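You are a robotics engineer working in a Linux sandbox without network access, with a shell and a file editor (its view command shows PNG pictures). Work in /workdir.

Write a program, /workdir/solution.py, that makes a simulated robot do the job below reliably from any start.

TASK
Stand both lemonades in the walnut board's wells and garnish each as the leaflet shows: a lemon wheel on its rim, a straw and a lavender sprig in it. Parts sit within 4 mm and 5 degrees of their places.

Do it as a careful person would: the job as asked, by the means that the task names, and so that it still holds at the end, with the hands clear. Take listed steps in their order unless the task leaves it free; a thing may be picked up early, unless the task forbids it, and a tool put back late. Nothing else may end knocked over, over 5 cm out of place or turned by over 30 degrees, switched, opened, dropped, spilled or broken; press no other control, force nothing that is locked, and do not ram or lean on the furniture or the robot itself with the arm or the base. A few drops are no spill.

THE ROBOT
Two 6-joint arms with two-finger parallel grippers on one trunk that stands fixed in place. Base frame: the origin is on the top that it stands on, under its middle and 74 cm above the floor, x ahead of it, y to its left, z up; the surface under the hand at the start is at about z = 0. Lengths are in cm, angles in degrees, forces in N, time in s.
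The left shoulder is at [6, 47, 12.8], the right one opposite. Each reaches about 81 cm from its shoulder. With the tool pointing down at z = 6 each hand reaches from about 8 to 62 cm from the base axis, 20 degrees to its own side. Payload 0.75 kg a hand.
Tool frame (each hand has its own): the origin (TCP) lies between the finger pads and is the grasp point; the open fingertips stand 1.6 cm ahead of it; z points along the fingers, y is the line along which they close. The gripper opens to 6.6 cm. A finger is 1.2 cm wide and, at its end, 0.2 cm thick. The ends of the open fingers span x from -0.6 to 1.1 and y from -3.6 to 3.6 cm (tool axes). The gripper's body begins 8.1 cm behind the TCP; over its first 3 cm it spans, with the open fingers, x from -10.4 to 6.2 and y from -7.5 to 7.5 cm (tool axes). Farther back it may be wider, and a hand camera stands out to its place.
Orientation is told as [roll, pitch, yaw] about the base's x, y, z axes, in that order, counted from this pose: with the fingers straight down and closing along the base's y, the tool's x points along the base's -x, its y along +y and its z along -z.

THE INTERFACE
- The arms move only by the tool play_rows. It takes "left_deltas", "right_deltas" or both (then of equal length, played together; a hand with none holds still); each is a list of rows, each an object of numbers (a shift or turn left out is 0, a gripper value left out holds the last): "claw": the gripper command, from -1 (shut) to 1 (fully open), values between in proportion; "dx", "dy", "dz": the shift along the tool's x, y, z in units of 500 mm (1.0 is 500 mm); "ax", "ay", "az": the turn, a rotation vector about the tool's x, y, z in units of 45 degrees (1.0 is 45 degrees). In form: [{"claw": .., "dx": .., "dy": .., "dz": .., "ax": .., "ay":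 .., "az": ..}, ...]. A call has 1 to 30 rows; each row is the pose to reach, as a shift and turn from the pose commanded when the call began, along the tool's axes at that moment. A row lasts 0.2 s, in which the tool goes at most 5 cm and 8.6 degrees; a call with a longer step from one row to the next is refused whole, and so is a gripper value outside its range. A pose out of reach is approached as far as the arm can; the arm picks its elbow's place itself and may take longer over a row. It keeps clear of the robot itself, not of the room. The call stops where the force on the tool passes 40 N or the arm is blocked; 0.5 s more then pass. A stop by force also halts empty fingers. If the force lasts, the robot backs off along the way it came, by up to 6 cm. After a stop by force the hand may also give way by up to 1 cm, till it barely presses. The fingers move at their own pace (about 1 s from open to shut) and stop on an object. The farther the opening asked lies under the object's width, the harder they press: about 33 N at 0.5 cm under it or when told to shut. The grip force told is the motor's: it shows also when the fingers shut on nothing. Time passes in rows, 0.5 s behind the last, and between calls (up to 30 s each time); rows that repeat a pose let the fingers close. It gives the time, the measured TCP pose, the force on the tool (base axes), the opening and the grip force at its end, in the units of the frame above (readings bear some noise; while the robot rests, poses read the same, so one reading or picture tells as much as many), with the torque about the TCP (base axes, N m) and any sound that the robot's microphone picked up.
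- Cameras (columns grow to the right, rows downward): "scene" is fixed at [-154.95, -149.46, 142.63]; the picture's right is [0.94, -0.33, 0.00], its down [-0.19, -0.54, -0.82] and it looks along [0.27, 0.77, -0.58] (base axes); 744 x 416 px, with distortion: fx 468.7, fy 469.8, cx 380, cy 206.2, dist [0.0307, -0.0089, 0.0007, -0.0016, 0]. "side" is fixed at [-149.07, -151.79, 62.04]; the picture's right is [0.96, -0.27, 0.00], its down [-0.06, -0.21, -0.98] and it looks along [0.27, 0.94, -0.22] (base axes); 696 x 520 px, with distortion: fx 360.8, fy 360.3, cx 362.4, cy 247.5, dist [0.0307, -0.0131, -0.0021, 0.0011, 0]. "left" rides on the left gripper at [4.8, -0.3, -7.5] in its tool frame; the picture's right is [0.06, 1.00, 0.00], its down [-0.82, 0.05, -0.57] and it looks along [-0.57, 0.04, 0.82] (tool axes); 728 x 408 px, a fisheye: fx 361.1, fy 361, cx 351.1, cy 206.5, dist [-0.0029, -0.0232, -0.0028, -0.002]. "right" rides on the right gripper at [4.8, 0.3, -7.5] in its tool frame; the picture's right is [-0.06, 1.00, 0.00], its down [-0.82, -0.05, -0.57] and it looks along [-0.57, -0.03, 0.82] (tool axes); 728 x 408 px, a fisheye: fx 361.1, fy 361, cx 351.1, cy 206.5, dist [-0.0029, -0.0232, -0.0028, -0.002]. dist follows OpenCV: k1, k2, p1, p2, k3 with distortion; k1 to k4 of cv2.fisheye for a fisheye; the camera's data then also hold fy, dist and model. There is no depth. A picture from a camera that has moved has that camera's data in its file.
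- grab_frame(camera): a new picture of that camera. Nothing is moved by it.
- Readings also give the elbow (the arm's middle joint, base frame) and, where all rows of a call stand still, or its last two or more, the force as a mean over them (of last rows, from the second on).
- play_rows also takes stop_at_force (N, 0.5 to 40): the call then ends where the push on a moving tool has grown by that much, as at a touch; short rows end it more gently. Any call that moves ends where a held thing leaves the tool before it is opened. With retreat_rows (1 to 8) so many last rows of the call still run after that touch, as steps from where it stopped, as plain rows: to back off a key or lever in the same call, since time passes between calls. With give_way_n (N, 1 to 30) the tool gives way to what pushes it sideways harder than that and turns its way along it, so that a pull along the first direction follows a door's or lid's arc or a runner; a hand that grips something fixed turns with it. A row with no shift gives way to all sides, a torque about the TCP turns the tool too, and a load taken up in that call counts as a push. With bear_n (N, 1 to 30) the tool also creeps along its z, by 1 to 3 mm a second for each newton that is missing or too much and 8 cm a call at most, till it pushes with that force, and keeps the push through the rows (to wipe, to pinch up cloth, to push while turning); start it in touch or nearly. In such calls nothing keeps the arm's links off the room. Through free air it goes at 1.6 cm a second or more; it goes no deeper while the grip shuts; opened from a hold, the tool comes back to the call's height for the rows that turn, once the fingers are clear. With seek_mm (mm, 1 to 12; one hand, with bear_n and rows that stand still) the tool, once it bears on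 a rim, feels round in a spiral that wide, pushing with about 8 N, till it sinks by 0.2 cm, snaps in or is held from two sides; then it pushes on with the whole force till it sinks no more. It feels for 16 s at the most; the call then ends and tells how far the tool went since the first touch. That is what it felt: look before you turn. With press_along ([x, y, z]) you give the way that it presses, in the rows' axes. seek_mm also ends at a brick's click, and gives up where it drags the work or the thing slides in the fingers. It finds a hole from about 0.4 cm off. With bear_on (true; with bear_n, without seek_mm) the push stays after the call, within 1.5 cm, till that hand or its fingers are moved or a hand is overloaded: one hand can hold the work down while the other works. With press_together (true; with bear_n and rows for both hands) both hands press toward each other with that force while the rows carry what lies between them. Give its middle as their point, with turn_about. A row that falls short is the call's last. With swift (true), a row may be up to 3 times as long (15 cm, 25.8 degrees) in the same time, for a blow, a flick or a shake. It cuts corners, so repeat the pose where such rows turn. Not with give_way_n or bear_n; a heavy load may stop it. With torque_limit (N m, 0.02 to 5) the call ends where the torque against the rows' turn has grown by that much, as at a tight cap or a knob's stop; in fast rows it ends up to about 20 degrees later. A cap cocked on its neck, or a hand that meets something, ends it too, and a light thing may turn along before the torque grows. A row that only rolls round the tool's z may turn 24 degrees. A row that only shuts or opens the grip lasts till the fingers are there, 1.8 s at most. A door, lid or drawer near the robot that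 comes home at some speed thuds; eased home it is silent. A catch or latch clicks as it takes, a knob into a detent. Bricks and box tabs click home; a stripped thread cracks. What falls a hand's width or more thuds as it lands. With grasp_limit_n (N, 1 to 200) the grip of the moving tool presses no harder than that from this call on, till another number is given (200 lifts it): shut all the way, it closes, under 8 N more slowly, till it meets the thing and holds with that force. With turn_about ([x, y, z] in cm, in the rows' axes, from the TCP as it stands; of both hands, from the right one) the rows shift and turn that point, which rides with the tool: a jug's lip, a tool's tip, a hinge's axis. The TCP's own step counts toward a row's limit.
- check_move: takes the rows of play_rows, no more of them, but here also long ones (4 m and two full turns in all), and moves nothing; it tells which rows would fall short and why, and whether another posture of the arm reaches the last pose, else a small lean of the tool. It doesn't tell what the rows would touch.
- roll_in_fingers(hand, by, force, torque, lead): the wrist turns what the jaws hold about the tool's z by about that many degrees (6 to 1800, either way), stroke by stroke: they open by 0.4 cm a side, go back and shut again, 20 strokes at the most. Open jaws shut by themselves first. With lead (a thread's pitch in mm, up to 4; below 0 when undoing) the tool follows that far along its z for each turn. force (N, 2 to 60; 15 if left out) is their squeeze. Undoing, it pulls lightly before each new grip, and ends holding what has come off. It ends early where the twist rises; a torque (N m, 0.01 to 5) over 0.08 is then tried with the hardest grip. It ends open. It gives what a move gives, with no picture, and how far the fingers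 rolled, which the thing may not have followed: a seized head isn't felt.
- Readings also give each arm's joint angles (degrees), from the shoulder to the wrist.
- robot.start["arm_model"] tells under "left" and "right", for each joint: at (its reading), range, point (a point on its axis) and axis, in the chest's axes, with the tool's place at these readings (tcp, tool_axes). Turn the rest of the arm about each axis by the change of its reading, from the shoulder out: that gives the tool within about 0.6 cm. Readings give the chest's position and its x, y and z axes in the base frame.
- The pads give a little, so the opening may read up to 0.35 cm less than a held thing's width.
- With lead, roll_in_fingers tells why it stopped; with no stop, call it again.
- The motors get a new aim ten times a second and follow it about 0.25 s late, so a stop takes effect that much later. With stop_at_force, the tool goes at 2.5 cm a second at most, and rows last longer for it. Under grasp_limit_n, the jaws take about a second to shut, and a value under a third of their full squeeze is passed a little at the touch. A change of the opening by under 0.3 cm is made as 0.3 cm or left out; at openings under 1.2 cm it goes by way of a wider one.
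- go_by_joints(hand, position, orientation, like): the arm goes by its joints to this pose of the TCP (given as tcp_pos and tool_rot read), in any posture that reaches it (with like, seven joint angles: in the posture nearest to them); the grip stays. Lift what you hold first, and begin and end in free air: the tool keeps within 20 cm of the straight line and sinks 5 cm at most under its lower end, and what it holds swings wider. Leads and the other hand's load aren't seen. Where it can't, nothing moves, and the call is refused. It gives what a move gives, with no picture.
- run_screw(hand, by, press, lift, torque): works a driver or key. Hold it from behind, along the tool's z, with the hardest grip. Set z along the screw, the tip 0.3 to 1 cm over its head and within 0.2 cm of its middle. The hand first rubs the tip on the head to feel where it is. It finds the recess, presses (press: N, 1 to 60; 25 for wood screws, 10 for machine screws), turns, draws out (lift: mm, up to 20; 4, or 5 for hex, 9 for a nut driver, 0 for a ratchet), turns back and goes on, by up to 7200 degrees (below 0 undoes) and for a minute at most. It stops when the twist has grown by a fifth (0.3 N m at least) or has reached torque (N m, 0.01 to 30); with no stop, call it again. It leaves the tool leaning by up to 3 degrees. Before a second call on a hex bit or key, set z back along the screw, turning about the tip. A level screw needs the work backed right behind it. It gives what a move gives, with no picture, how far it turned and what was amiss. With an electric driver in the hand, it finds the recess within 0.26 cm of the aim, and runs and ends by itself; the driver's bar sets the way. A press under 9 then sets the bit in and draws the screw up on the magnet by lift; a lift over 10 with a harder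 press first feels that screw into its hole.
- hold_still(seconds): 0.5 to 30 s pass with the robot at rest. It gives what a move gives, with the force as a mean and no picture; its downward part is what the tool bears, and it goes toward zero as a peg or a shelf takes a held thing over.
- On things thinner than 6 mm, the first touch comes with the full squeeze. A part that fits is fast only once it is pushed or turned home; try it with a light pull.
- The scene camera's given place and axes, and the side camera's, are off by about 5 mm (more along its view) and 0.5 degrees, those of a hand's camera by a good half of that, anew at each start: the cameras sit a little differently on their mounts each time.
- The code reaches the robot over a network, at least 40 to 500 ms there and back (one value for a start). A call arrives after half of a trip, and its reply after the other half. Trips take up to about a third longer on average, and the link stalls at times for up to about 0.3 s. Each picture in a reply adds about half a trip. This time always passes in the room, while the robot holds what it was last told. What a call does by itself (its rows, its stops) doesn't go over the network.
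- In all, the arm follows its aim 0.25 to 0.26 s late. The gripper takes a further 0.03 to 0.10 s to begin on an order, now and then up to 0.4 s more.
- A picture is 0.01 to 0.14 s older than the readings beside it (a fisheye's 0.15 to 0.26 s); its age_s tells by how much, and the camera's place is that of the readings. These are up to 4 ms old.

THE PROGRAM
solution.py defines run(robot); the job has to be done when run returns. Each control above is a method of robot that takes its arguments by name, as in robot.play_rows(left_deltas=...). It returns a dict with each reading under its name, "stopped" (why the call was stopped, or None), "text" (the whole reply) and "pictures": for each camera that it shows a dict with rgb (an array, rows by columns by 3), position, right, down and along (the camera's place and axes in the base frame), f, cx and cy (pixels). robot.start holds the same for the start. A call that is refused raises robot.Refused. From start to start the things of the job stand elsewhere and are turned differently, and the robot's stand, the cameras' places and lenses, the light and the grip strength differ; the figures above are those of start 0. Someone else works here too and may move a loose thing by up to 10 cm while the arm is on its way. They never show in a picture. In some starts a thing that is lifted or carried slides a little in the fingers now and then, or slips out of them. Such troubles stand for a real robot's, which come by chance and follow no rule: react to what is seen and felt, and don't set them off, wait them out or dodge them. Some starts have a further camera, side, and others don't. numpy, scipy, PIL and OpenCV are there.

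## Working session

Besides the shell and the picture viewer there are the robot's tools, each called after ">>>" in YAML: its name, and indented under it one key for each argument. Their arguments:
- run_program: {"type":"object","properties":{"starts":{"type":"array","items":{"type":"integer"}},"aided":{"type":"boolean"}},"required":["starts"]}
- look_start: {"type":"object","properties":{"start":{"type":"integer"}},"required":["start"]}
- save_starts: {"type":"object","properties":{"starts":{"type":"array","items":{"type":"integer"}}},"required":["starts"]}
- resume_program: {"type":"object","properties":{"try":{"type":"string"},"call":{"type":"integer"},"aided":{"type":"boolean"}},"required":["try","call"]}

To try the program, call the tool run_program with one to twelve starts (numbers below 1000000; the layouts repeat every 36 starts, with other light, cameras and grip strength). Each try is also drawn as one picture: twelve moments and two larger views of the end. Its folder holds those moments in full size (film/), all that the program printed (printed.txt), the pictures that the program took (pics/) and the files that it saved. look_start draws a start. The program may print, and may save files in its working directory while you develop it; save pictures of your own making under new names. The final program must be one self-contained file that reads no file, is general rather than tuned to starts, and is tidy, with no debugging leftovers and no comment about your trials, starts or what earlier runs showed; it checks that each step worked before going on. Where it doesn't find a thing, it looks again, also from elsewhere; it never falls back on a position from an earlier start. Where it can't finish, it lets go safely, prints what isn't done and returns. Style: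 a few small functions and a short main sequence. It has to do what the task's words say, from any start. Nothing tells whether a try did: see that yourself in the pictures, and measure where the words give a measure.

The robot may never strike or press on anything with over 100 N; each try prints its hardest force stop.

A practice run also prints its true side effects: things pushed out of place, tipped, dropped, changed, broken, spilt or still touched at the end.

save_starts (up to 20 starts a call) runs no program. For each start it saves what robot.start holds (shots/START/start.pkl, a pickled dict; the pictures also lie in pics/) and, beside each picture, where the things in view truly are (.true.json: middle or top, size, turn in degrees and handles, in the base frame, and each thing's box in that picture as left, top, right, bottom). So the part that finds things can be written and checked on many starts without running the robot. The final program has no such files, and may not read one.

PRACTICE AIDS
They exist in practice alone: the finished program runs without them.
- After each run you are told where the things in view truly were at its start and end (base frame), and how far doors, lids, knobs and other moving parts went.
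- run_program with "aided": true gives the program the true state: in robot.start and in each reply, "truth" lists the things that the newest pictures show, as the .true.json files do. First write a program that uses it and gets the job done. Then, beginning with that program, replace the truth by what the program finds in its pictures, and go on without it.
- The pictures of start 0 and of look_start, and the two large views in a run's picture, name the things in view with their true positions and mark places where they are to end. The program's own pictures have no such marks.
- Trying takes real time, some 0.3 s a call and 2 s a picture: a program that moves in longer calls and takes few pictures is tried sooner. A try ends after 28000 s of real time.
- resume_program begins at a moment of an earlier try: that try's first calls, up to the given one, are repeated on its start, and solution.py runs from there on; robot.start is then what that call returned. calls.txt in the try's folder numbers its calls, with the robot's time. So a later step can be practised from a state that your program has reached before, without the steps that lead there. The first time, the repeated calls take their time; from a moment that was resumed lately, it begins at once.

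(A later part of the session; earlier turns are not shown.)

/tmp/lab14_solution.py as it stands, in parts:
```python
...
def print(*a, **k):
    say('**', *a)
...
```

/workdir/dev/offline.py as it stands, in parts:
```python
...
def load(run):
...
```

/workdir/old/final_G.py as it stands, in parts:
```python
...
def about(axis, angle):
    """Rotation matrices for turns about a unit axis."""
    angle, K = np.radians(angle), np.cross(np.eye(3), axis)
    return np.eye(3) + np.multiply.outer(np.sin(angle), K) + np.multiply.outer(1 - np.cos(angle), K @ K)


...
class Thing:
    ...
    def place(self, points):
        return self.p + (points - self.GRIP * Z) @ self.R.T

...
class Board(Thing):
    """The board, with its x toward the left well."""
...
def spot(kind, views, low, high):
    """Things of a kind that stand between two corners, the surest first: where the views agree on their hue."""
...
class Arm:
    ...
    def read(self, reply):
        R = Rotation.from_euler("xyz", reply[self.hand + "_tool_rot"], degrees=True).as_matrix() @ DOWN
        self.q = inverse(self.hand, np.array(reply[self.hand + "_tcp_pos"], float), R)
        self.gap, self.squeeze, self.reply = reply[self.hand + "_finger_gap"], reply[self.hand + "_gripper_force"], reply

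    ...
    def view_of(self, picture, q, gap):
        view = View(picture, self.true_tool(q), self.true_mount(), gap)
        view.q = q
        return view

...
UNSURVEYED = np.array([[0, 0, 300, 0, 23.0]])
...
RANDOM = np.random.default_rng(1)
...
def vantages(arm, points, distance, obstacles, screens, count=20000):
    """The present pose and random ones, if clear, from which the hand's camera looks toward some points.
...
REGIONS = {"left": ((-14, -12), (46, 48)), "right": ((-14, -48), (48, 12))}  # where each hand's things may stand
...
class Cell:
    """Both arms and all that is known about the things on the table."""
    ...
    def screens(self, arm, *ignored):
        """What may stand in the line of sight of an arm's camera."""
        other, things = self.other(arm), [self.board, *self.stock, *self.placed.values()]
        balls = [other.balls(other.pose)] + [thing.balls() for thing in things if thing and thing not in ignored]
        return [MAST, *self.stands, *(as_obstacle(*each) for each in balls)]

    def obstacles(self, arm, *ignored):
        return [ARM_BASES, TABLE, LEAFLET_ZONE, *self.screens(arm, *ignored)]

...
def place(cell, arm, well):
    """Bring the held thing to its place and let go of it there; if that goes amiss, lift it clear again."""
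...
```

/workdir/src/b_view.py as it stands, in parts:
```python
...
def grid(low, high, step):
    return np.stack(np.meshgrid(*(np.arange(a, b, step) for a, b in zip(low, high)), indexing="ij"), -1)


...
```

View /tmp/v102.png

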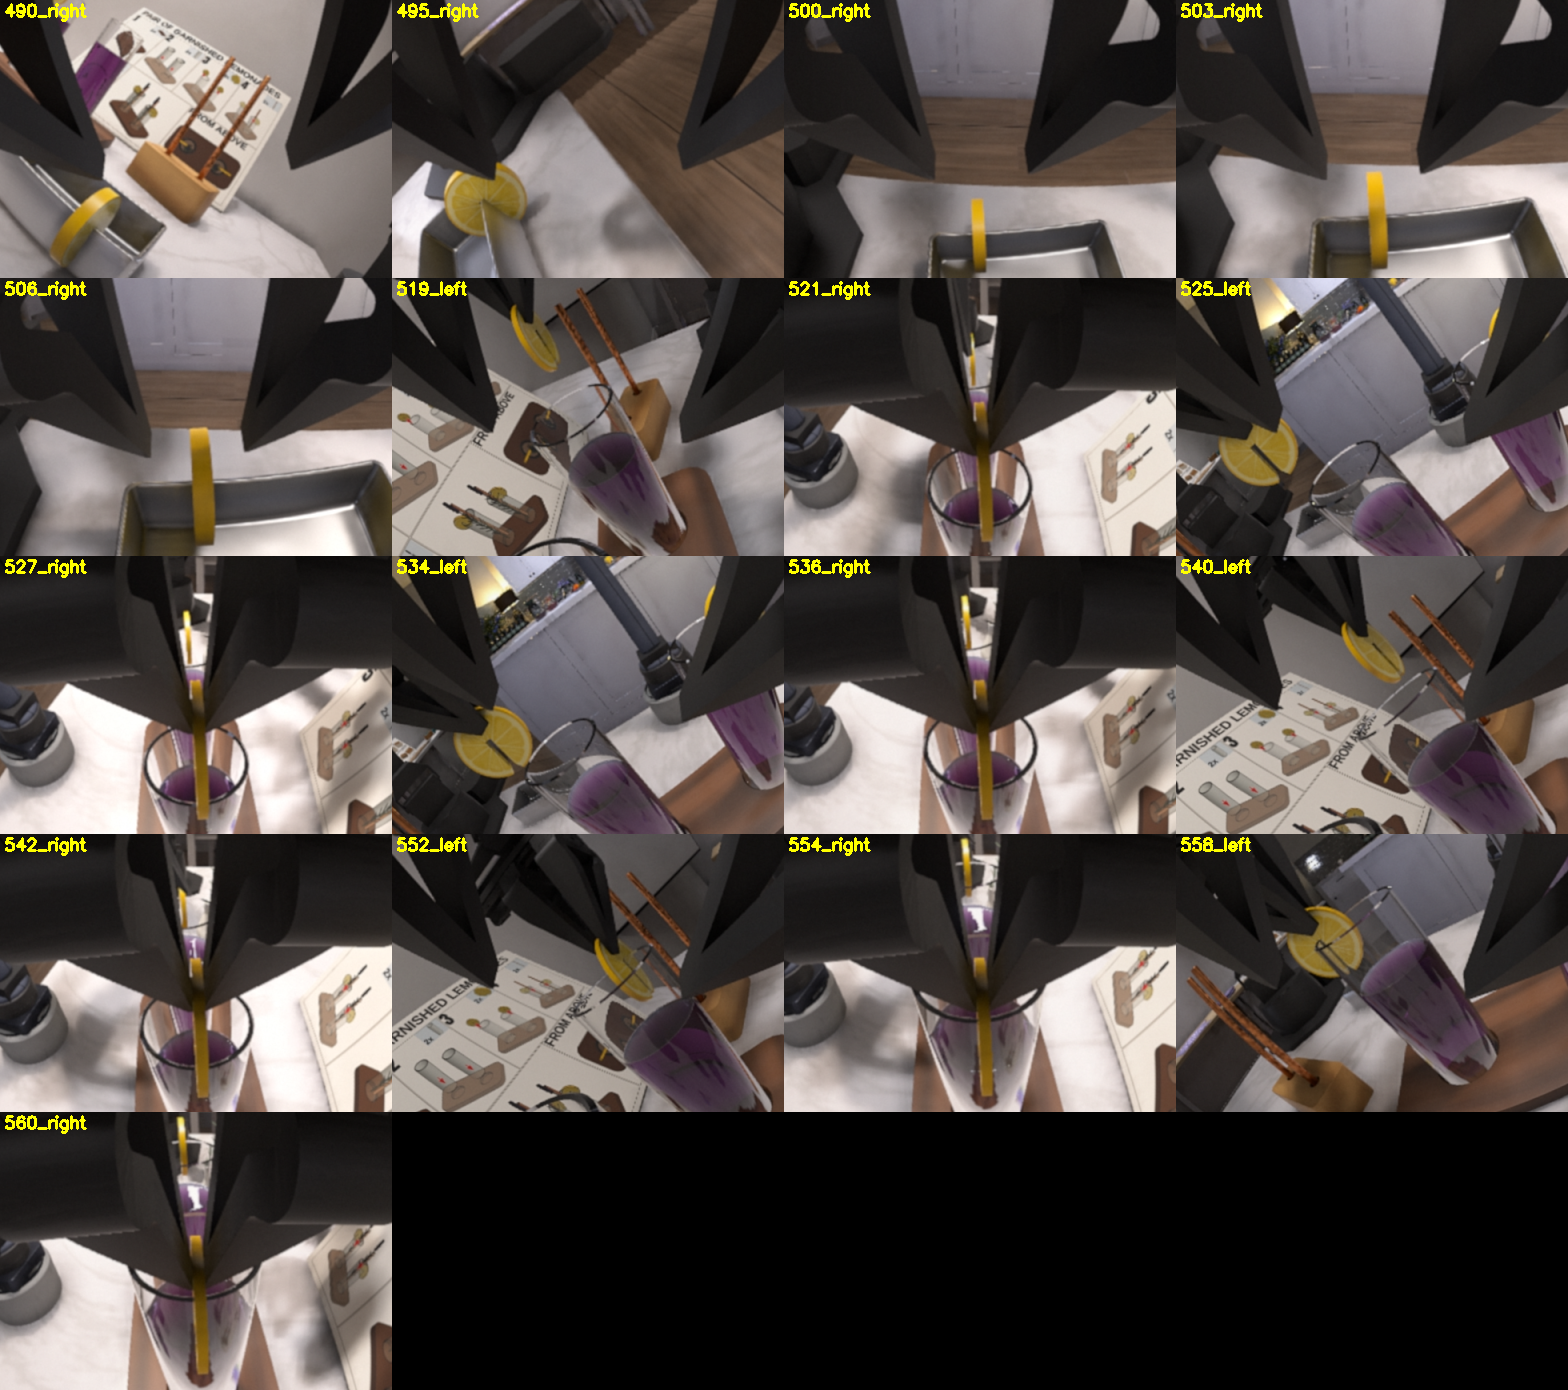

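View /tmp/v103.png

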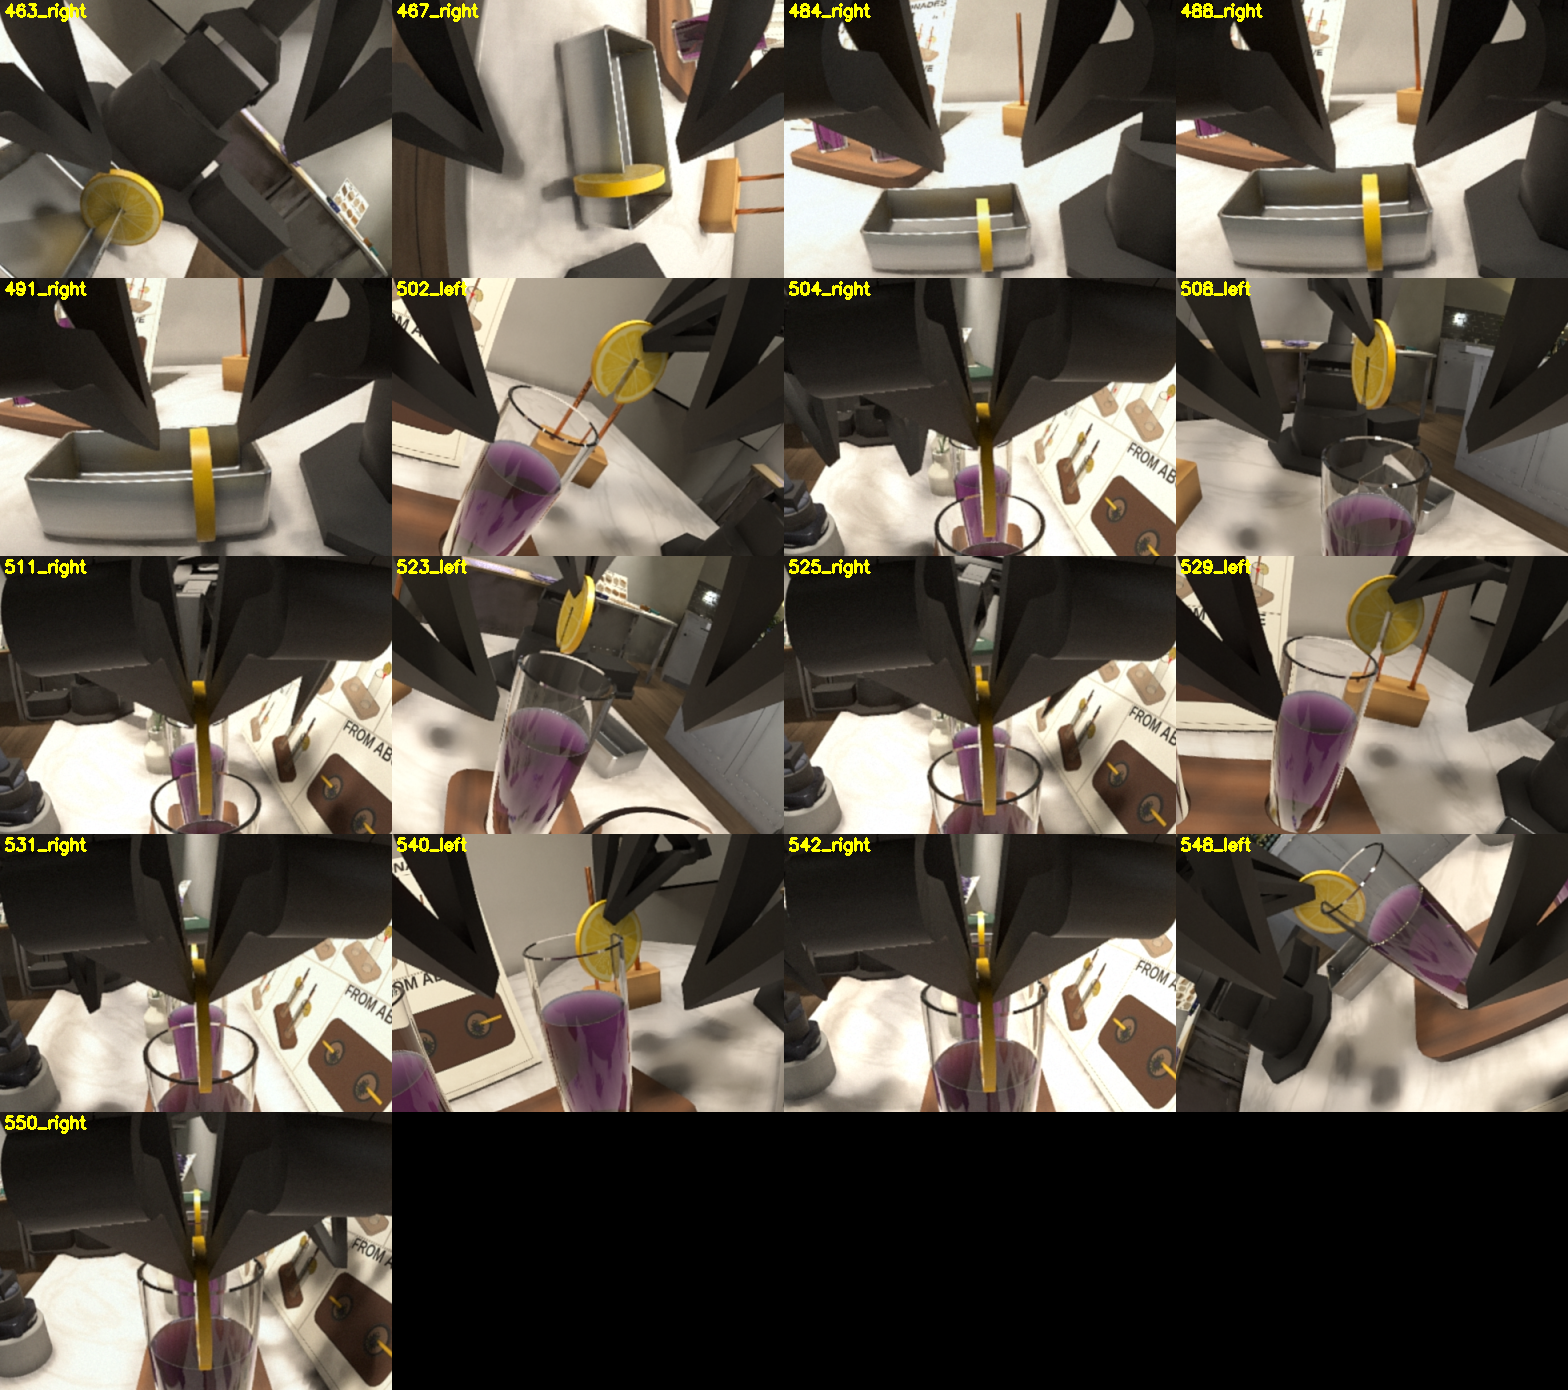

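```bash
cd /workdir && cat > solution.py <<'E'
def run(robot):
    s = robot.start
    print({k: s[k] for k in s if k.startswith('right_') or k in ('time_s',)})
E
cat > /tmp/mem.py <<'E'
import resource,sys,time
def rss(): return resource.getrusage(resource.RUSAGE_SELF).ru_maxrss//1024
exec(open('/workdir/old/final_G.py').read())
print('import',rss())
import pickle,glob
st=pickle.load(open(sorted(glob.glob('/workdir/shots/*/start.pkl'))[0],'rb'))
class R:
    start=st
cell=Cell(R);arm=cell.arms['left'];print('cell',rss())
cell.board=Board(np.array([15.5,0,0.]),about(Z,93))
views=[arm.view_of(arm.picture,arm.q,arm.gap) for _ in range(1)];print('1 view',rss())
t=time.time();vantages(arm,cell.board.place(Board.MARKS),(36,52),cell.obstacles(arm)+[UNSURVEYED],cell.screens(arm));print('vantages',rss(),time.time()-t)
views=[arm.view_of(arm.picture,arm.q,arm.gap) for _ in range(20)];print('20 views',rss())
cells = grid(*REGIONS[arm.hand], 5)[1:-1, 1:-1].reshape(-1, 2);points = np.c_[cells, RANDOM.uniform(5, 20, len(cells))]
vantages(arm,points,(25,45),cell.obstacles(arm)+[UNSURVEYED],[],8000);print('round',rss())
views+=[arm.view_of(arm.picture,arm.q,arm.gap) for _ in range(20)];print('40 views',rss())
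t=time.time();spot(Glass,views[:21],*REGIONS['left']);print('spot',rss(),time.time()-t)
E
python3 /tmp/mem.py; sed -n 1,140p src/b_view.py
```

```text
import 97
cell 98
1 view 116
vantages 129 0.11556243896484375
20 views 252
round 286
40 views 381
spot 388 0.457719087600708


# ---------------------------------------------------------------- pictures

# A finger in tool axes, y counted from its pad: the edges that the hand's camera sees, and its hull.
FINGER_EDGES = np.array([[1.71, 2.17, -2.78], [0.86, 0.03, 1.70], [-0.13, -0.01, 1.58], [-2.42, 0.64, -4.70]])
FINGER_HULL = np.vstack([FINGER_EDGES, [[2.3, 2.7, -5.0], [2.15, 2.65, -3.5], [2.15, 0.6, -3.5], [1.8, 3.2, -6.5],
                                        [-2.9, 0.7, -6.2], [-2.0, 3.4, -7.0], [1.5, 0.6, -7.0]]])
# Hues as ranges of log(red / green) and of log(green / blue) in white light.
HUES = {"walnut": (0.12, 0.55, 0.05, 0.5), "lemon": (-0.1, 0.25, 0.55, 3.0), "copper": (0.32, 0.9, 0.3, 1.3),
        "drink": (0.18, 1.0, -1.0, -0.15), "bloom": (-0.05, 0.32, -1.0, -0.15), "leaf": (-0.6, -0.03, 0.08, 0.9)}


def finger_points(points, gap):
    """Points of both fingers at an opening."""
    return ((points + Y * gap / 2) * np.array([[[1, 1, 1]], [[1, -1, 1]]])).reshape(-1, 3)


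def sample(image, pixels):
    return map_coordinates(image, [pixels[..., 1], pixels[..., 0]], order=1, mode="nearest")


class View(Camera):
    """A hand camera's picture with its colour maps and the part of it that the fingers leave free."""
    lag = np.zeros(6)  # how far the thing to be measured was off its present pose when the picture was taken

    def __init__(self, picture, tool, mount, gap):
        super().__init__(picture, *mount)
        hidden = np.zeros(self.size[::-1], np.uint8)
        for hull in finger_points(FINGER_HULL, gap).reshape(2, -1, 3):
            pixels = self.pixels(np.linspace(hull[:, None], hull[None], 5).reshape(-1, 3))
            cv2.fillConvexPoly(hidden, cv2.convexHull(pixels.astype(np.int32)), 1)
        self.free = 1 - cv2.dilate(hidden, np.ones((7, 7)))
        self.tool, self.gap, self.p, self.R = tool, gap, tool[0] + tool[1] @ mount[0], tool[1] @ mount[1]
        rgb = picture["rgb"].astype(np.float32) + 6
        grey = (rgb.min(2) > 80) & (rgb.max(2) < np.minimum(255, 1.35 * rgb.min(2)))
        if grey.sum() > 500:
            rgb /= np.median(rgb[grey] / rgb[grey].mean(1, keepdims=True), 0)
        red, green, blue = np.log(cv2.GaussianBlur(rgb, (0, 0), 0.7)).transpose(2, 0, 1)
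        zest = cv2.GaussianBlur(rgb[..., 1] - rgb[..., 2] - 0.8 * np.abs(rgb[..., 0] - 1.1 * rgb[..., 1]), (0, 0), 0.7)
        self.maps = {"light": np.log(rgb.mean(2)), "blue": rgb[..., 2] / 255, "red": red - green, "yellow": green - blue,
                     "zest": zest / 255}

    def at(self, name, pixels):
        if name in self.maps:
            return sample(self.maps[name], pixels)
        red, yellow = self.at("red", pixels), self.at("yellow", pixels)
        if name == "warm":
            return red + yellow
        limits = HUES[name]
        inside = np.min([red - limits[0], limits[1] - red, yellow - limits[2], limits[3] - yellow], 0)
        return np.clip(0.5 + inside / 0.1, 0, 1)

    def shows(self, pixels):
        return self.holds(pixels) & (sample(self.free, pixels) > 0)

    def moved(self, change):
        """This view with the camera shifted and turned about the TCP."""
        other, D, (p, R) = copy(self), turn(change[3:]), self.tool
        other.tool, other.p, other.R = (p + change[:3], D @ R), p + change[:3] + D @ (self.p - p), D @ self.R
        return other


def probe(view, thing, curve, steps):
    """Look across one curve of a thing's outline.

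    Gives, for its points in view: where they are, how their pixels move across the curve with them,
    the curve's normals in the picture, and how much each step along these looks like the edge.
    """
    points, along, outward, response = curve
    points = thing.place(points)
    shown = view.shows(view.pixels(points))
    points, along, outward = points[shown], along[shown] @ thing.R.T, outward[shown] @ thing.R.T
    pixels = view.pixels(points)
    slopes = (view.pixels(points[:, None] + 0.01 * np.eye(3)) - pixels[:, None]) / 0.01
    normals = unit(np.einsum("ni,nij->nj", along, slopes))[:, ::-1] * [1, -1]
    normals *= np.sign(np.einsum("ni,nij,nj->n", outward, slopes, normals))[:, None]
    slopes = dot(slopes, normals[:, None])

    def spots(offset):
        return pixels[:, None] + (steps + offset)[..., None] * normals[:, None]

    strength = response(lambda name, d=0: view.at(name, spots(d)), np.linalg.norm(slopes, axis=1, keepdims=True))
    return points, slopes, normals, np.maximum(strength, 0) * view.shows(spots(0))


def find_edges(view, thing, reach):
    """Seek a thing's outline in a picture, within reach of where it ought to be.

    Gives the outline's points in view, their slopes, how many pixels outward their edges lie
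    (nan where there is none), and the number of each point's curve.
    """
    steps = np.linspace(-1, 1, 49) * max(2.5, reach * view.focal[0] / np.linalg.norm(thing.p - view.p))
    parts = [probe(view, thing, curve, steps) for curve in thing.outline(thing.local(view.p))]
    points, slopes, normals, strength = map(np.concatenate, zip(*parts))
    strength = gaussian_filter1d(strength, max(0.5, 0.4 / (steps[1] - steps[0])), axis=1)
    crests = np.sqrt(np.minimum(strength, 4)) * (strength > 1) * (strength == maximum_filter1d(strength, 3, axis=1))
    crests[:, [0, -1]] = 0
    shifts = (np.linspace(0, 1, 9)[:, None, None] * ring(32)[:, :2]).reshape(-1, 2)
    index = np.rint((normals @ shifts.T + 1) * 24).astype(int)
    votes = np.take_along_axis(gaussian_filter1d(crests, 2.5, axis=1), index, 1).sum(0) * (1 - 0.3 * dot(shifts, shifts))
    crests *= np.exp(-((np.arange(49) - index[:, [np.argmax(votes)]]) / 14) ** 2)
    gaps = np.where(crests.max(1) > 0.05, steps[np.argmax(crests, 1)], np.nan)
    return points, slopes, gaps, np.repeat(range(len(parts)), [len(part[0]) for part in parts])


def spread(shift, angle):
    """How far something may be off its pose: along x, y and z, then about them."""
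    return np.r_[np.broadcast_to(shift, 3), np.broadcast_to(angle, 3)] + 1e-4


FIXED, STRAY = spread(0, 0), spread(0.15, 0.25)  # a view to go by, and one from another posture


def measure(views, things, spreads, reaches=(0.8, 0.4, 0.15, 0.08)):
    """Shift and turn views and things, within their spreads, till the outlines lie on the pictures' edges.

    The result has the moved views and things, their covariance, and for each view and thing how many
    points of the outline are in view (shown) and how many lie on an edge (hits).
    """
    n, spreads = len(views), np.concatenate(spreads)
    x = np.zeros(len(spreads))
    for reach in reaches:
        moved = [item.moved(change) for item, change in zip([*views, *things], x.reshape(-1, 6))]
        rows, notes = [], []
        for i, j in product(range(n), range(n, len(moved))):
            points, slopes, gaps, curves = find_edges(moved[i], moved[j].moved(moved[i].lag * (j == n)), reach)
            row = np.zeros((len(points), len(moved), 6))
            for k, centre, sign in ((i, moved[i].tool[0], -1), (j, moved[j].p, 1)):
                row[:, k] = sign * np.c_[slopes, np.radians(np.cross(points - centre, slopes))]
            pair, scale = i * len(things) + j - n, np.linalg.norm(slopes, axis=1)
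            rows.append(row.reshape(len(points), len(x)))
            notes.append(np.c_[gaps, np.hypot(0.4, moved[j].FUZZ * scale), 0.2 * reach * scale, 10 * pair + curves])
        gaps, error, slack, curves = np.vstack(notes).T
        found, pairs = ~np.isnan(gaps), (curves // 10).astype(int)
        step, covariance, misses = solve(np.vstack(rows)[found], gaps[found], error[found], slack[found],
                                         curves[found], x, spreads)
        x = x + step
    moved = [item.moved(change) for item, change in zip([*views, *things], x.reshape(-1, 6))]
    shown, hits = (np.bincount(chosen, minlength=n * len(things)).reshape(n, -1)
```

>>> resume_program:
  try: "136_start102"
  call: 456
  aided: true

```text
start 102: the program ran to its end; ended at 853 s after 0 calls; force stops 0; side effects: gn wheel2 broken; gn wheel2 is still touched; picture: runs/137_start102/film.png
truly, at the start (base frame, cm): walnut serving board middle [21.5, -1.9, 0.9], turned -77.0 degrees; slim lemonade glass middle [3.1, 10.6, 7.5], turned -122.0 degrees; slit lemon wheel middle [1.9, -21.8, 3.2], turned 7.0 degrees; copper straw middle [26.4, -21.6, 10.6], turned -99.0 degrees; cut lavender sprig middle [22.2, 22.3, 11.2], turned -88.0 degrees; slim lemonade glass middle [2.6, 20.7, 7.5], turned -112.0 degrees; slit lemon wheel middle [2.5, -27.4, 3.2], turned 7.0 degrees; copper straw middle [25.5, -27.2, 10.6], turned -99.0 degrees; cut lavender sprig middle [34.7, 30.7, 11.2], turned -71.0 degrees; leaflet middle [45.5, -9.8, 13.3], turned -83.0 degrees; bamboo straw holder middle [26.0, -24.4, 2.5], turned -99.0 degrees; white bud vase middle [21.5, 24.8, 3.5], turned -87.0 degrees; white bud vase middle [32.9, 32.5, 3.5], turned -69.0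 degrees; steel garnish dish middle [5.5, -24.2, 1.8], turned -83.0 degrees
truly, at the end (base frame, cm): walnut serving board middle [21.5, -1.8, 0.9], turned -77.0 degrees; slim lemonade glass middle [20.2, 3.9, 8.3], turned -104.0 degrees; slit lemon wheel middle [19.7, 6.6, 15.4], turned -76.0 degrees; copper straw middle [26.4, -21.6, 10.6], turned -99.0 degrees; cut lavender sprig middle [21.9, 22.2, 11.2], turned -87.0 degrees; slim lemonade glass middle [22.9, -7.6, 8.3], turned -83.0 degrees; slit lemon wheel middle [2.5, -27.3, 3.3], turned 7.0 degrees; copper straw middle [25.5, -27.2, 10.6], turned -99.0 degrees; cut lavender sprig middle [34.7, 30.7, 11.2], turned -71.0 degrees; steel garnish dish middle [5.5, -24.2, 1.8], turned -83.0 degrees; bamboo straw holder middle [26.0, -24.4, 2.5], turned -99.0 degrees; white bud vase middle [21.5, 24.8, 3.5], turned -87.0 degrees; white bud vase middle [32.9, 32.5, 3.5], turned -69.0 degrees
{'time_s': 853.4, 'right_tcp_pos': [2.75, -27.2, 5.27], 'right_tool_rot': [0.4, -16.7, -168.3], 'right_ft_force': [-0.2, 1.3, -0.4], 'right_mean force': [0.1, 1.03, -0.22], 'right_wrist_torque': [-0.05, -0.03, 0.03], 'right_finger_gap': 0.32, 'right_gripper_force': 4.7, 'right_joint angles': [83.7, -15.1, 0.0, 144.2, 18.6, 58.0, -119.0], 'right_elbow': [5.81, -49.08, 43.28]}
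```

```bash
cd /workdir; grep -n "Wheel" dev/lab*.py | head -40; for r in runs/08[5-9]* runs/09[0-9]* runs/10[0-9]*; do [ -f $r/out.txt ] && echo $r $(grep -c . $r/out.txt); done | head -40; grep -h "grip 0 right" runs/*/out.txt | awk '{g=$(NF-2); n=$NF; if (g<0.6) print g, n}' | sort | uniq -c | sort -k3 -n | awk '{printf "%s×(%s,%s) ", $1,$2,$3}' | cut -c1-3000
```

```text
dev/lab1.py:16:        poses, eyes, seen = vantages(watcher, marks, (15, 32), obstacles, cell.screens(watcher, base, cell.placed[Straw, well], cell.placed[Wheel, well]), 40000)
dev/lab10.py:21:    for kind, schemes, reps in ((Sprig, S, 6), (Wheel, W, 4)):
dev/lab11.py:13:        seat = cell.seat(Wheel, well); cell.verdicts.pop((Wheel, well))
dev/lab11.py:21:            out.append(str((t.place(0 * Z) - cell.seat(Wheel, well).place(0 * Z)) @ seat.R) + ' |')
dev/lab11.py:23:        cell.verdicts[Wheel, well] = True
dev/lab4.py:11:                    held = Wheel(PINCH, axes_of(np.array([0, 0, 0, 0, pitch, 0.0])).T)
1×(-0.2],0.0) 1×(-0.3],0.0) 1×(-0.8],0.0) 1×(0.3],0.0) 2×(-0.1],0.0) 1×(0.1],0.34) 1×(-0.3],0.37) 1×(0.3],0.41) 1×(-0.1],0.42) 1×(0.2],0.42) 1×(-0.7],0.44) 1×(-0.5],0.46) 1×(-0.1],0.47) 1×(-0.7],0.47) 1×(0.0],0.48) 1×(0.0],0.49) 1×(-0.3],0.5) 1×(-0.4],0.5) 1×(-0.6],0.5) 1×(0.2],0.5) 1×(-0.6],0.51) 1×(0.2],0.51) 1×(0.3],0.51) 1×(0.5],0.51) 1×(-0.3],0.52) 1×(-0.4],0.53) 1×(-0.7],0.53) 1×(-1.4],0.54) 1×(0.5],0.54) 2×(0.3],0.54) 1×(0.1],0.55) 1×(0.5],0.55) 2×(0.4],0.55) 1×(0.2],0.56) 1×(-0.5],0.58) 1×(0.5],0.58) 1×(-0.2],0.6) 1×(0.0],0.6) 2×(-0.1],0.61) 1×(-0.2],0.62) 1×(-0.4],0.62) 1×(-0.5],0.62) 1×(0.0],0.62) 1×(0.5],0.62) 2×(-0.4],0.63) 1×(-0.2],0.64) 1×(-0.4],0.64) 1×(-0.2],0.65) 1×(-0.5],0.65) 1×(0.1],0.65) 1×(0.2],0.65) 1×(0.3],0.65) 2×(0.0],0.65) 1×(-0.2],0.66) 1×(-0.4],0.66) 1×(0.1],0.66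) 1×(0.2],0.66) 1×(0.3],0.66) 1×(0.5],0.66) 2×(-0.6],0.66) 2×(-0.8],0.66) 1×(-1.0],0.67) 1×(0.4],0.67) 2×(-0.1],0.67) 2×(-0.3],0.67) 2×(-0.8],0.67) 3×(-0.2],0.67) 3×(0.1],0.67) 3×(0.3],0.67) 5×(0.0],0.67) 1×(-0.3],0.68) 1×(-0.4],0.68) 1×(-0.5],0.68) 2×(-0.1],0.68) 2×(-0.6],0.68) 2×(0.3],0.68) 3×(0.1],0.68) 3×(0.5],0.68) 4×(0.0],0.68) 4×(0.2],0.68) 1×(-0.6],0.69) 1×(0.1],0.69) 1×(0.2],0.69) 1×(-0.2],0.7) 1×(0.0],0.7) 1×(0.2],0.7) 2×(0.3],0.7) 1×(0.2],0.83) 1×(-0.7],0.84) 2×(-0.5],0.85) 1×(-0.4],0.87) 1×(-0.7],0.87) 1×(0.2],0.88) 1×(0.4],0.88) 1×(0.2],0.89) 1×(-0.2],0.9) 1×(0.0],0.9) 1×(0.2],0.9) 1×(0.5],0.9) 2×(-0.3],0.9) 1×(-0.5],0.91) 1×(0.3],0.91) 1×(-0.1],0.94) 1×(-0.3],0.94) 1×(0.1],0.94) 1×(0.5],0.94) 1×(-0.3],0.95) 1×(0.2],0.95) 1×(0.3],0.97) 1×(0.3],1.01) 1×(0.1],1.02) 1×(-1.6],1.25) 1×(-1.1],1.29) 1×(-0.2],1.34) 1×(-0.8],1.34) 1×(-1.6],1.36) 1×(0.4],1.37) 1×(-0.3],1.4) 1×(-0.8],1.4) 1×(0.0],1.4) 1×(0.2],1.4) 1×(0.39,3.6) 1×(0.42,3.7) 1×(0.39,4.0) 1×(0.46,4.2) 1×(0.42,4.6) 1×(0.54,4.6) 1×(0.44,4.8) 1×(0.51,5.2) 1×(0.44,5.4) 1×(0.51,5.4) 1×(0.54,5.5) 1×(0.55,5.5) 2×(0.51,5.5) 2×(0.48,5.6) 1×(0.48,5.8) 1×(0.51,5.9) 1×(0.53,5.9) 1×(0.42,6.1) 1×(0.55,6.1) 1×(0.56,6.1) 1×(0.45,6.4) 1×(0.46,6.5) 1×(0.53,6.6) 1×(0.47,6.7) 1×(0.43,6.8) 1×(0.51,6.8) 1×(0.45,6.9) 1×(0.47,7.0) 1×(0.43,7.1) 1×(0.47,7.2) 1×(0.49,7.4) 1×(0.55,7.7) 1×(0.59,10.9) 1×(0.25,32.4) 1×(0.25,32.9) 
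```

```bash
cd /workdir && cat dev/lab10.py; for r in $(grep -l "schemes" runs/*/solution.py | xargs -n1 dirname); do echo "== $r"; cut -c1-260 $r/printed.txt | head -30; [ -f $r/out.txt ] && cut -c1-260 $r/out.txt | head -40; done
```

```text
def assemble(cell):
    def raw(arm, gaps, force=None):
        rows = [{"claw": float(np.clip(2 * g / OPEN - 1, -1, 1))} for g in gaps]
        arm.read(arm.call("play_rows", **{arm.hand + "_deltas": rows}, **({"grasp_limit_n": force} if force else {})))
        return '%.2f/%.1f%s' % (arm.gap, arm.squeeze, '!' if arm.reply['stopped'] else '')
    def wait(arm, s=0.5):
        arm.read(arm.call('hold_still', seconds=s)); return '%.2f/%.1f' % (arm.gap, arm.squeeze)
    def series(arm, kind, schemes, reps):
        home = arm.pose; up = unit(np.array(CTX['fit'].things[0].R[:, 2]))
        for rep in range(reps):
            for start, cmd, limit in schemes:
                raw(arm, [start] * 2, 200); a = raw(arm, [cmd] * 8, limit); say('GRIP', kind.__name__, start, cmd, limit, a, wait(arm, 1))
            raw(arm, [3] * 2, 200)
            arm.move(backed(shifted(home, RANDOM.uniform(-.3, .3) * up), RANDOM.uniform(-.15, .15)), step=.5)
    class Done(Exception): pass
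    old = Arm.grip
    S = [(3, 0, 1), (3, 0, 1.5), (3, 0, 2), (2.9, 0, 1), (2.9, 0, 2), (2.8, 0, 2), (1.75, 0, 1), (1.75, 0, 2), (3, .75, 200), (3, .68, 200), (1.75, .75, 200), (3, .75, 8), (3, .75, 15)]
    W = [(3, 0, 1.5), (3, 0, 3), (3, 0, 4), (3, 0, 5), (3.1, 0, 3), (2.9, 0, 3)]
    for kind, schemes, reps in ((Sprig, S, 6), (Wheel, W, 4)):
        arm = cell.arms[kind.HAND]
        def grip(s, *gaps, force=None):
            if not force: return old(s, *gaps)
            series(s, kind, schemes, reps); s.move(backed(s.pose, 8), step=.8); raise Done
        Arm.grip = grip
        for well in (0, 1): cell.placed[Glass, well] = cell.seat(Glass, well)
        try: pick(cell, kind, 0)
        except Done: pass
        Arm.grip = old
    cell.placed.clear(); assemble.__code__ = (lambda cell: None).__code__
== runs/047_start20
  86   159 p18   SURVEY
 100   182 p21   SURVEY
 114   204 p24    stock Glass at [ 9.93 19.47  7.44] tilt 0.28 | err [ 0.08  0.09 -0.06] true tilt 0
 114   204 p24    stock Glass at [-2.41 14.11  7.53] tilt 0.17 | err [0.   0.11 0.03] true tilt 0
 114   204 p24    stock Sprig at [21.4  26.3  11.06] tilt 23.56 | err [ 0.18  0.34 -0.14] true tilt 23
 114   204 p24    stock Sprig at [24.79  8.76 11.09] tilt 23.49 | err [ 0.05  0.04 -0.11] true tilt 23
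 114   204 p24    stock Wheel at [ -0.58 -29.06   3.21] tilt 0.54 yaw 172.9 | err [ 0.06 -0.04  0.01] true tilt 0 yawerr -1.5
 114   204 p24    stock Wheel at [ -0.08 -23.41   3.11] tilt 0.52 yaw 174.1 | err [ 0.01  0.01 -0.09] true tilt 0 yawerr -0.3
 114   204 p24    stock Straw at [ 15.16 -28.27  10.41] tilt 0.85 | err [ 0.1  -0.19 -0.19] true tilt 0
 114   204 p24    stock Straw at [ 14.77 -22.58  10.46] tilt 0.45 | err [-0.05  0.   -0.14] true tilt 0
 114   204 p24   PICK
 123   218 p26    sight #0 Sprig at [24.83  8.81 11.14] tilt 23.25 | err [ 0.09  0.08 -0.06] true tilt 23 | q 55:65/62:70 sd 0.15 2.83
 128   226 p27    sight #1 Sprig at [24.83  8.8  11.19] tilt 23.18 | err [ 0.09  0.08 -0.01] true tilt 23 | q 18:26/53:64/61:70 sd 0.14 2.83
 129   228 p27     settle 1 [0.1  0.   0.13] [ 0.06 -0.18 -0.38] F [0.1, -0.3, 0.5]
 131   229 p28    sight #2 Sprig at [24.78  9.   11.16] tilt 23.16 | err [ 0.04  0.27 -0.04] true tilt 23 | q 17:26/17:23/55:64/58:70 sd 0.11 2.78
 132   231 p28     settle 1 [-0.04 -0.09 -0.03] [0.33 0.16 0.  ] F [1.0, -0.7, -0.3]
 134   232 p29    sight #3 Sprig at [24.76  8.99 11.14] tilt 23.14 | err [ 0.02  0.27 -0.06] true tilt 23 | q 16:28/18:26/17:23/52:64/61:70 sd 0.11 2.76
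 135   234 p29     settle 1 [ 0.05  0.04 -0.01] [-0.13 -0.18 -0.  ] F [-1.1, 2.3, -0.8]
 138   240 p29  GRIP Sprig 3 0 1 0.94/3.2 0.94/3.7
 141   247 p29  GRIP Sprig 3 0 1.5 0.94/3.7 0.94/3.7
 144   253 p29  GRIP Sprig 3 0 2 0.94/4.5 0.94/4.2
 147   260 p29  GRIP Sprig 2.9 0 1 1.05/0.8 1.05/0.3
 150   266 p29  GRIP Sprig 2.9 0 2 0.90/4.9 0.90/4.6
 153   272 p29  GRIP Sprig 2.8 0 2 0.94/3.7 0.94/4.0
 156   278 p29  GRIP Sprig 1.75 0 1 1.05/0.3 1.05/0.4
 159   283 p29  GRIP Sprig 1.75 0 2 0.82/23.6 0.82/23.7
 162   289 p29  GRIP Sprig 3 0.75 200 0.86/11.8 0.86/12.3
 165   294 p29  GRIP Sprig 3 0.68 200 0.86/19.8 0.86/20.2
 168   300 p29  GRIP Sprig 1.75 0.75 200 0.86/6.9 0.86/6.3
 171   306 p29  GRIP Sprig 3 0.75 8 0.90/5.0 0.90/5.6
 174   313 p29  GRIP Sprig 3 0.75 15 0.86/12.5 0.86/11.4
 179   321 p29  GRIP Sprig 3 0 1 0.94/3.5 0.94/3.6
 182   328 p29  GRIP Sprig 3 0 1.5 0.94/4.2 0.94/3.9
 185   334 p29  GRIP Sprig 3 0 2 0.90/5.0 0.90/4.2
 188   341 p29  GRIP Sprig 2.9 0 1 1.01/0.5 1.01/1.1
 191   347 p29  GRIP Sprig 2.9 0 2 0.86/10.9 0.86/10.9
 194   354 p29  GRIP Sprig 2.8 0 2 0.90/4.4 0.90/4.4
 197   359 p29  GRIP Sprig 1.75 0 1 0.94/3.3 0.94/3.7
 200   365 p29  GRIP Sprig 1.75 0 2 0.86/11.4 0.86/10.8
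 203   370 p29  GRIP Sprig 3 0.75 200 0.86/6.3 0.86/5.3
== runs/047_start30
  92   207 p18   SURVEY
 106   235 p21   SURVEY
 120   255 p24    stock Glass at [ 3.55 20.88  7.42] tilt 0.02 | err [-0.24 -0.12 -0.08] true tilt 0
 120   255 p24    stock Glass at [ 3.93 10.79  7.45] tilt 0.14 | err [-0.12 -0.11 -0.05] true tilt 0
 120   255 p24    stock Sprig at [35.97 30.46 11.41] tilt 23.29 | err [-0.12  0.29  0.21] true tilt 23
 120   255 p24    stock Sprig at [23.35 22.06 11.52] tilt 23.52 | err [-0.16 -0.1   0.32] true tilt 23
 120   255 p24    stock Wheel at [  2.06 -21.7    3.22] tilt 0.01 yaw 6.8 | err [-0.06 -0.23  0.02] true tilt 0 yawerr 1.1
 120   255 p24    stock Wheel at [  2.55 -27.31   3.11] tilt 0.29 yaw 5.6 | err [-0.04 -0.23 -0.09] true tilt 0 yawerr -0.1
 120   255 p24    stock Straw at [ 26.76 -21.95  10.61] tilt 0.68 | err [ 0.15 -0.02  0.01] true tilt 0
 120   255 p24    stock Straw at [ 25.67 -27.5   10.51] tilt 0.46 | err [ 0.08 -0.1  -0.09] true tilt 0
 120   255 p24   PICK
 129   268 p26    sight #0 Sprig at [23.32 22.17 11.38] tilt 23.39 | err [-0.19  0.02  0.18] true tilt 23 | q 53:64/48:68 sd 0.16 2.74
 134   278 p27    sight #1 Sprig at [23.32 22.22 11.32] tilt 23.34 | err [-0.19  0.07  0.12] true tilt 23 | q 19:26/51:64/49:68 sd 0.10 2.69
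 135   280 p27     settle 1 [-0.02 -0.02 -0.19] [0.35 0.26 0.07] F [0.5, 0.1, -0.3]
 137   281 p28    sight #2 Sprig at [23.28 22.22 11.28] tilt 23.02 | err [-0.24  0.07  0.08] true tilt 23 | q 13:28/19:26/49:64/49:68 sd 0.10 2.68
 138   282 p28     settle 1 [ 0.15 -0.01 -0.1 ] [0.1  0.11 0.46] F [-0.3, 0.3, -0.9]
 140   284 p29    sight #3 Sprig at [23.31 22.24 11.29] tilt 23.15 | err [-0.2   0.09  0.09] true tilt 23 | q 13:28/17:28/19:26/51:64/49:68 sd 0.10 2.67
 141   285 p29     settle 1 [-0.01  0.06 -0.07] [ 0.13  0.01 -0.18] F [0.8, -1.5, -0.5]
 144   291 p29  GRIP Sprig 3 0 1 0.83/24.1 0.83/24.8
 147   298 p29  GRIP Sprig 3 0 1.5 0.90/4.2 0.90/3.8
 150   304 p29  GRIP Sprig 3 0 2 0.90/3.7 0.90/4.3
 153   310 p29  GRIP Sprig 2.9 0 1 1.04/0.5 1.04/0.6
 156   316 p29  GRIP Sprig 2.9 0 2 0.79/23.7 0.83/23.2
 159   322 p29  GRIP Sprig 2.8 0 2 0.94/2.6 0.94/2.9
 162   328 p29  GRIP Sprig 1.75 0 1 0.86/11.5 0.86/11.8
 165   333 p29  GRIP Sprig 1.75 0 2 0.79/23.5 0.79/23.5
 168   339 p29  GRIP Sprig 3 0.75 200 0.86/13.5 0.86/14.2
 171   344 p29  GRIP Sprig 3 0.68 200 0.83/15.0 0.83/16.3
 174   350 p29  GRIP Sprig 1.75 0.75 200 0.83/15.0 0.83/14.7
 177   356 p29  GRIP Sprig 3 0.75 8 0.86/13.1 0.86/12.6
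 180   362 p29  GRIP Sprig 3 0.75 15 0.86/11.1 0.86/11.1
 185   371 p29  GRIP Sprig 3 0 1 0.90/3.4 0.90/2.8
 188   378 p29  GRIP Sprig 3 0 1.5 0.90/3.8 0.90/3.3
 191   384 p29  GRIP Sprig 3 0 2 0.90/4.5 0.90/4.3
 194   390 p29  GRIP Sprig 2.9 0 1 1.01/0.2 1.01/0.4
 197   396 p29  GRIP Sprig 2.9 0 2 0.86/11.6 0.86/11.2
 200   403 p29  GRIP Sprig 2.8 0 2 0.90/4.6 0.90/4.1
 203   408 p29  GRIP Sprig 1.75 0 1 0.79/23.4 0.79/23.2
 206   414 p29  GRIP Sprig 1.75 0 2 0.86/11.8 0.86/11.7
 209   419 p29  GRIP Sprig 3 0.75 200 0.83/17.5 0.83/17.5
```

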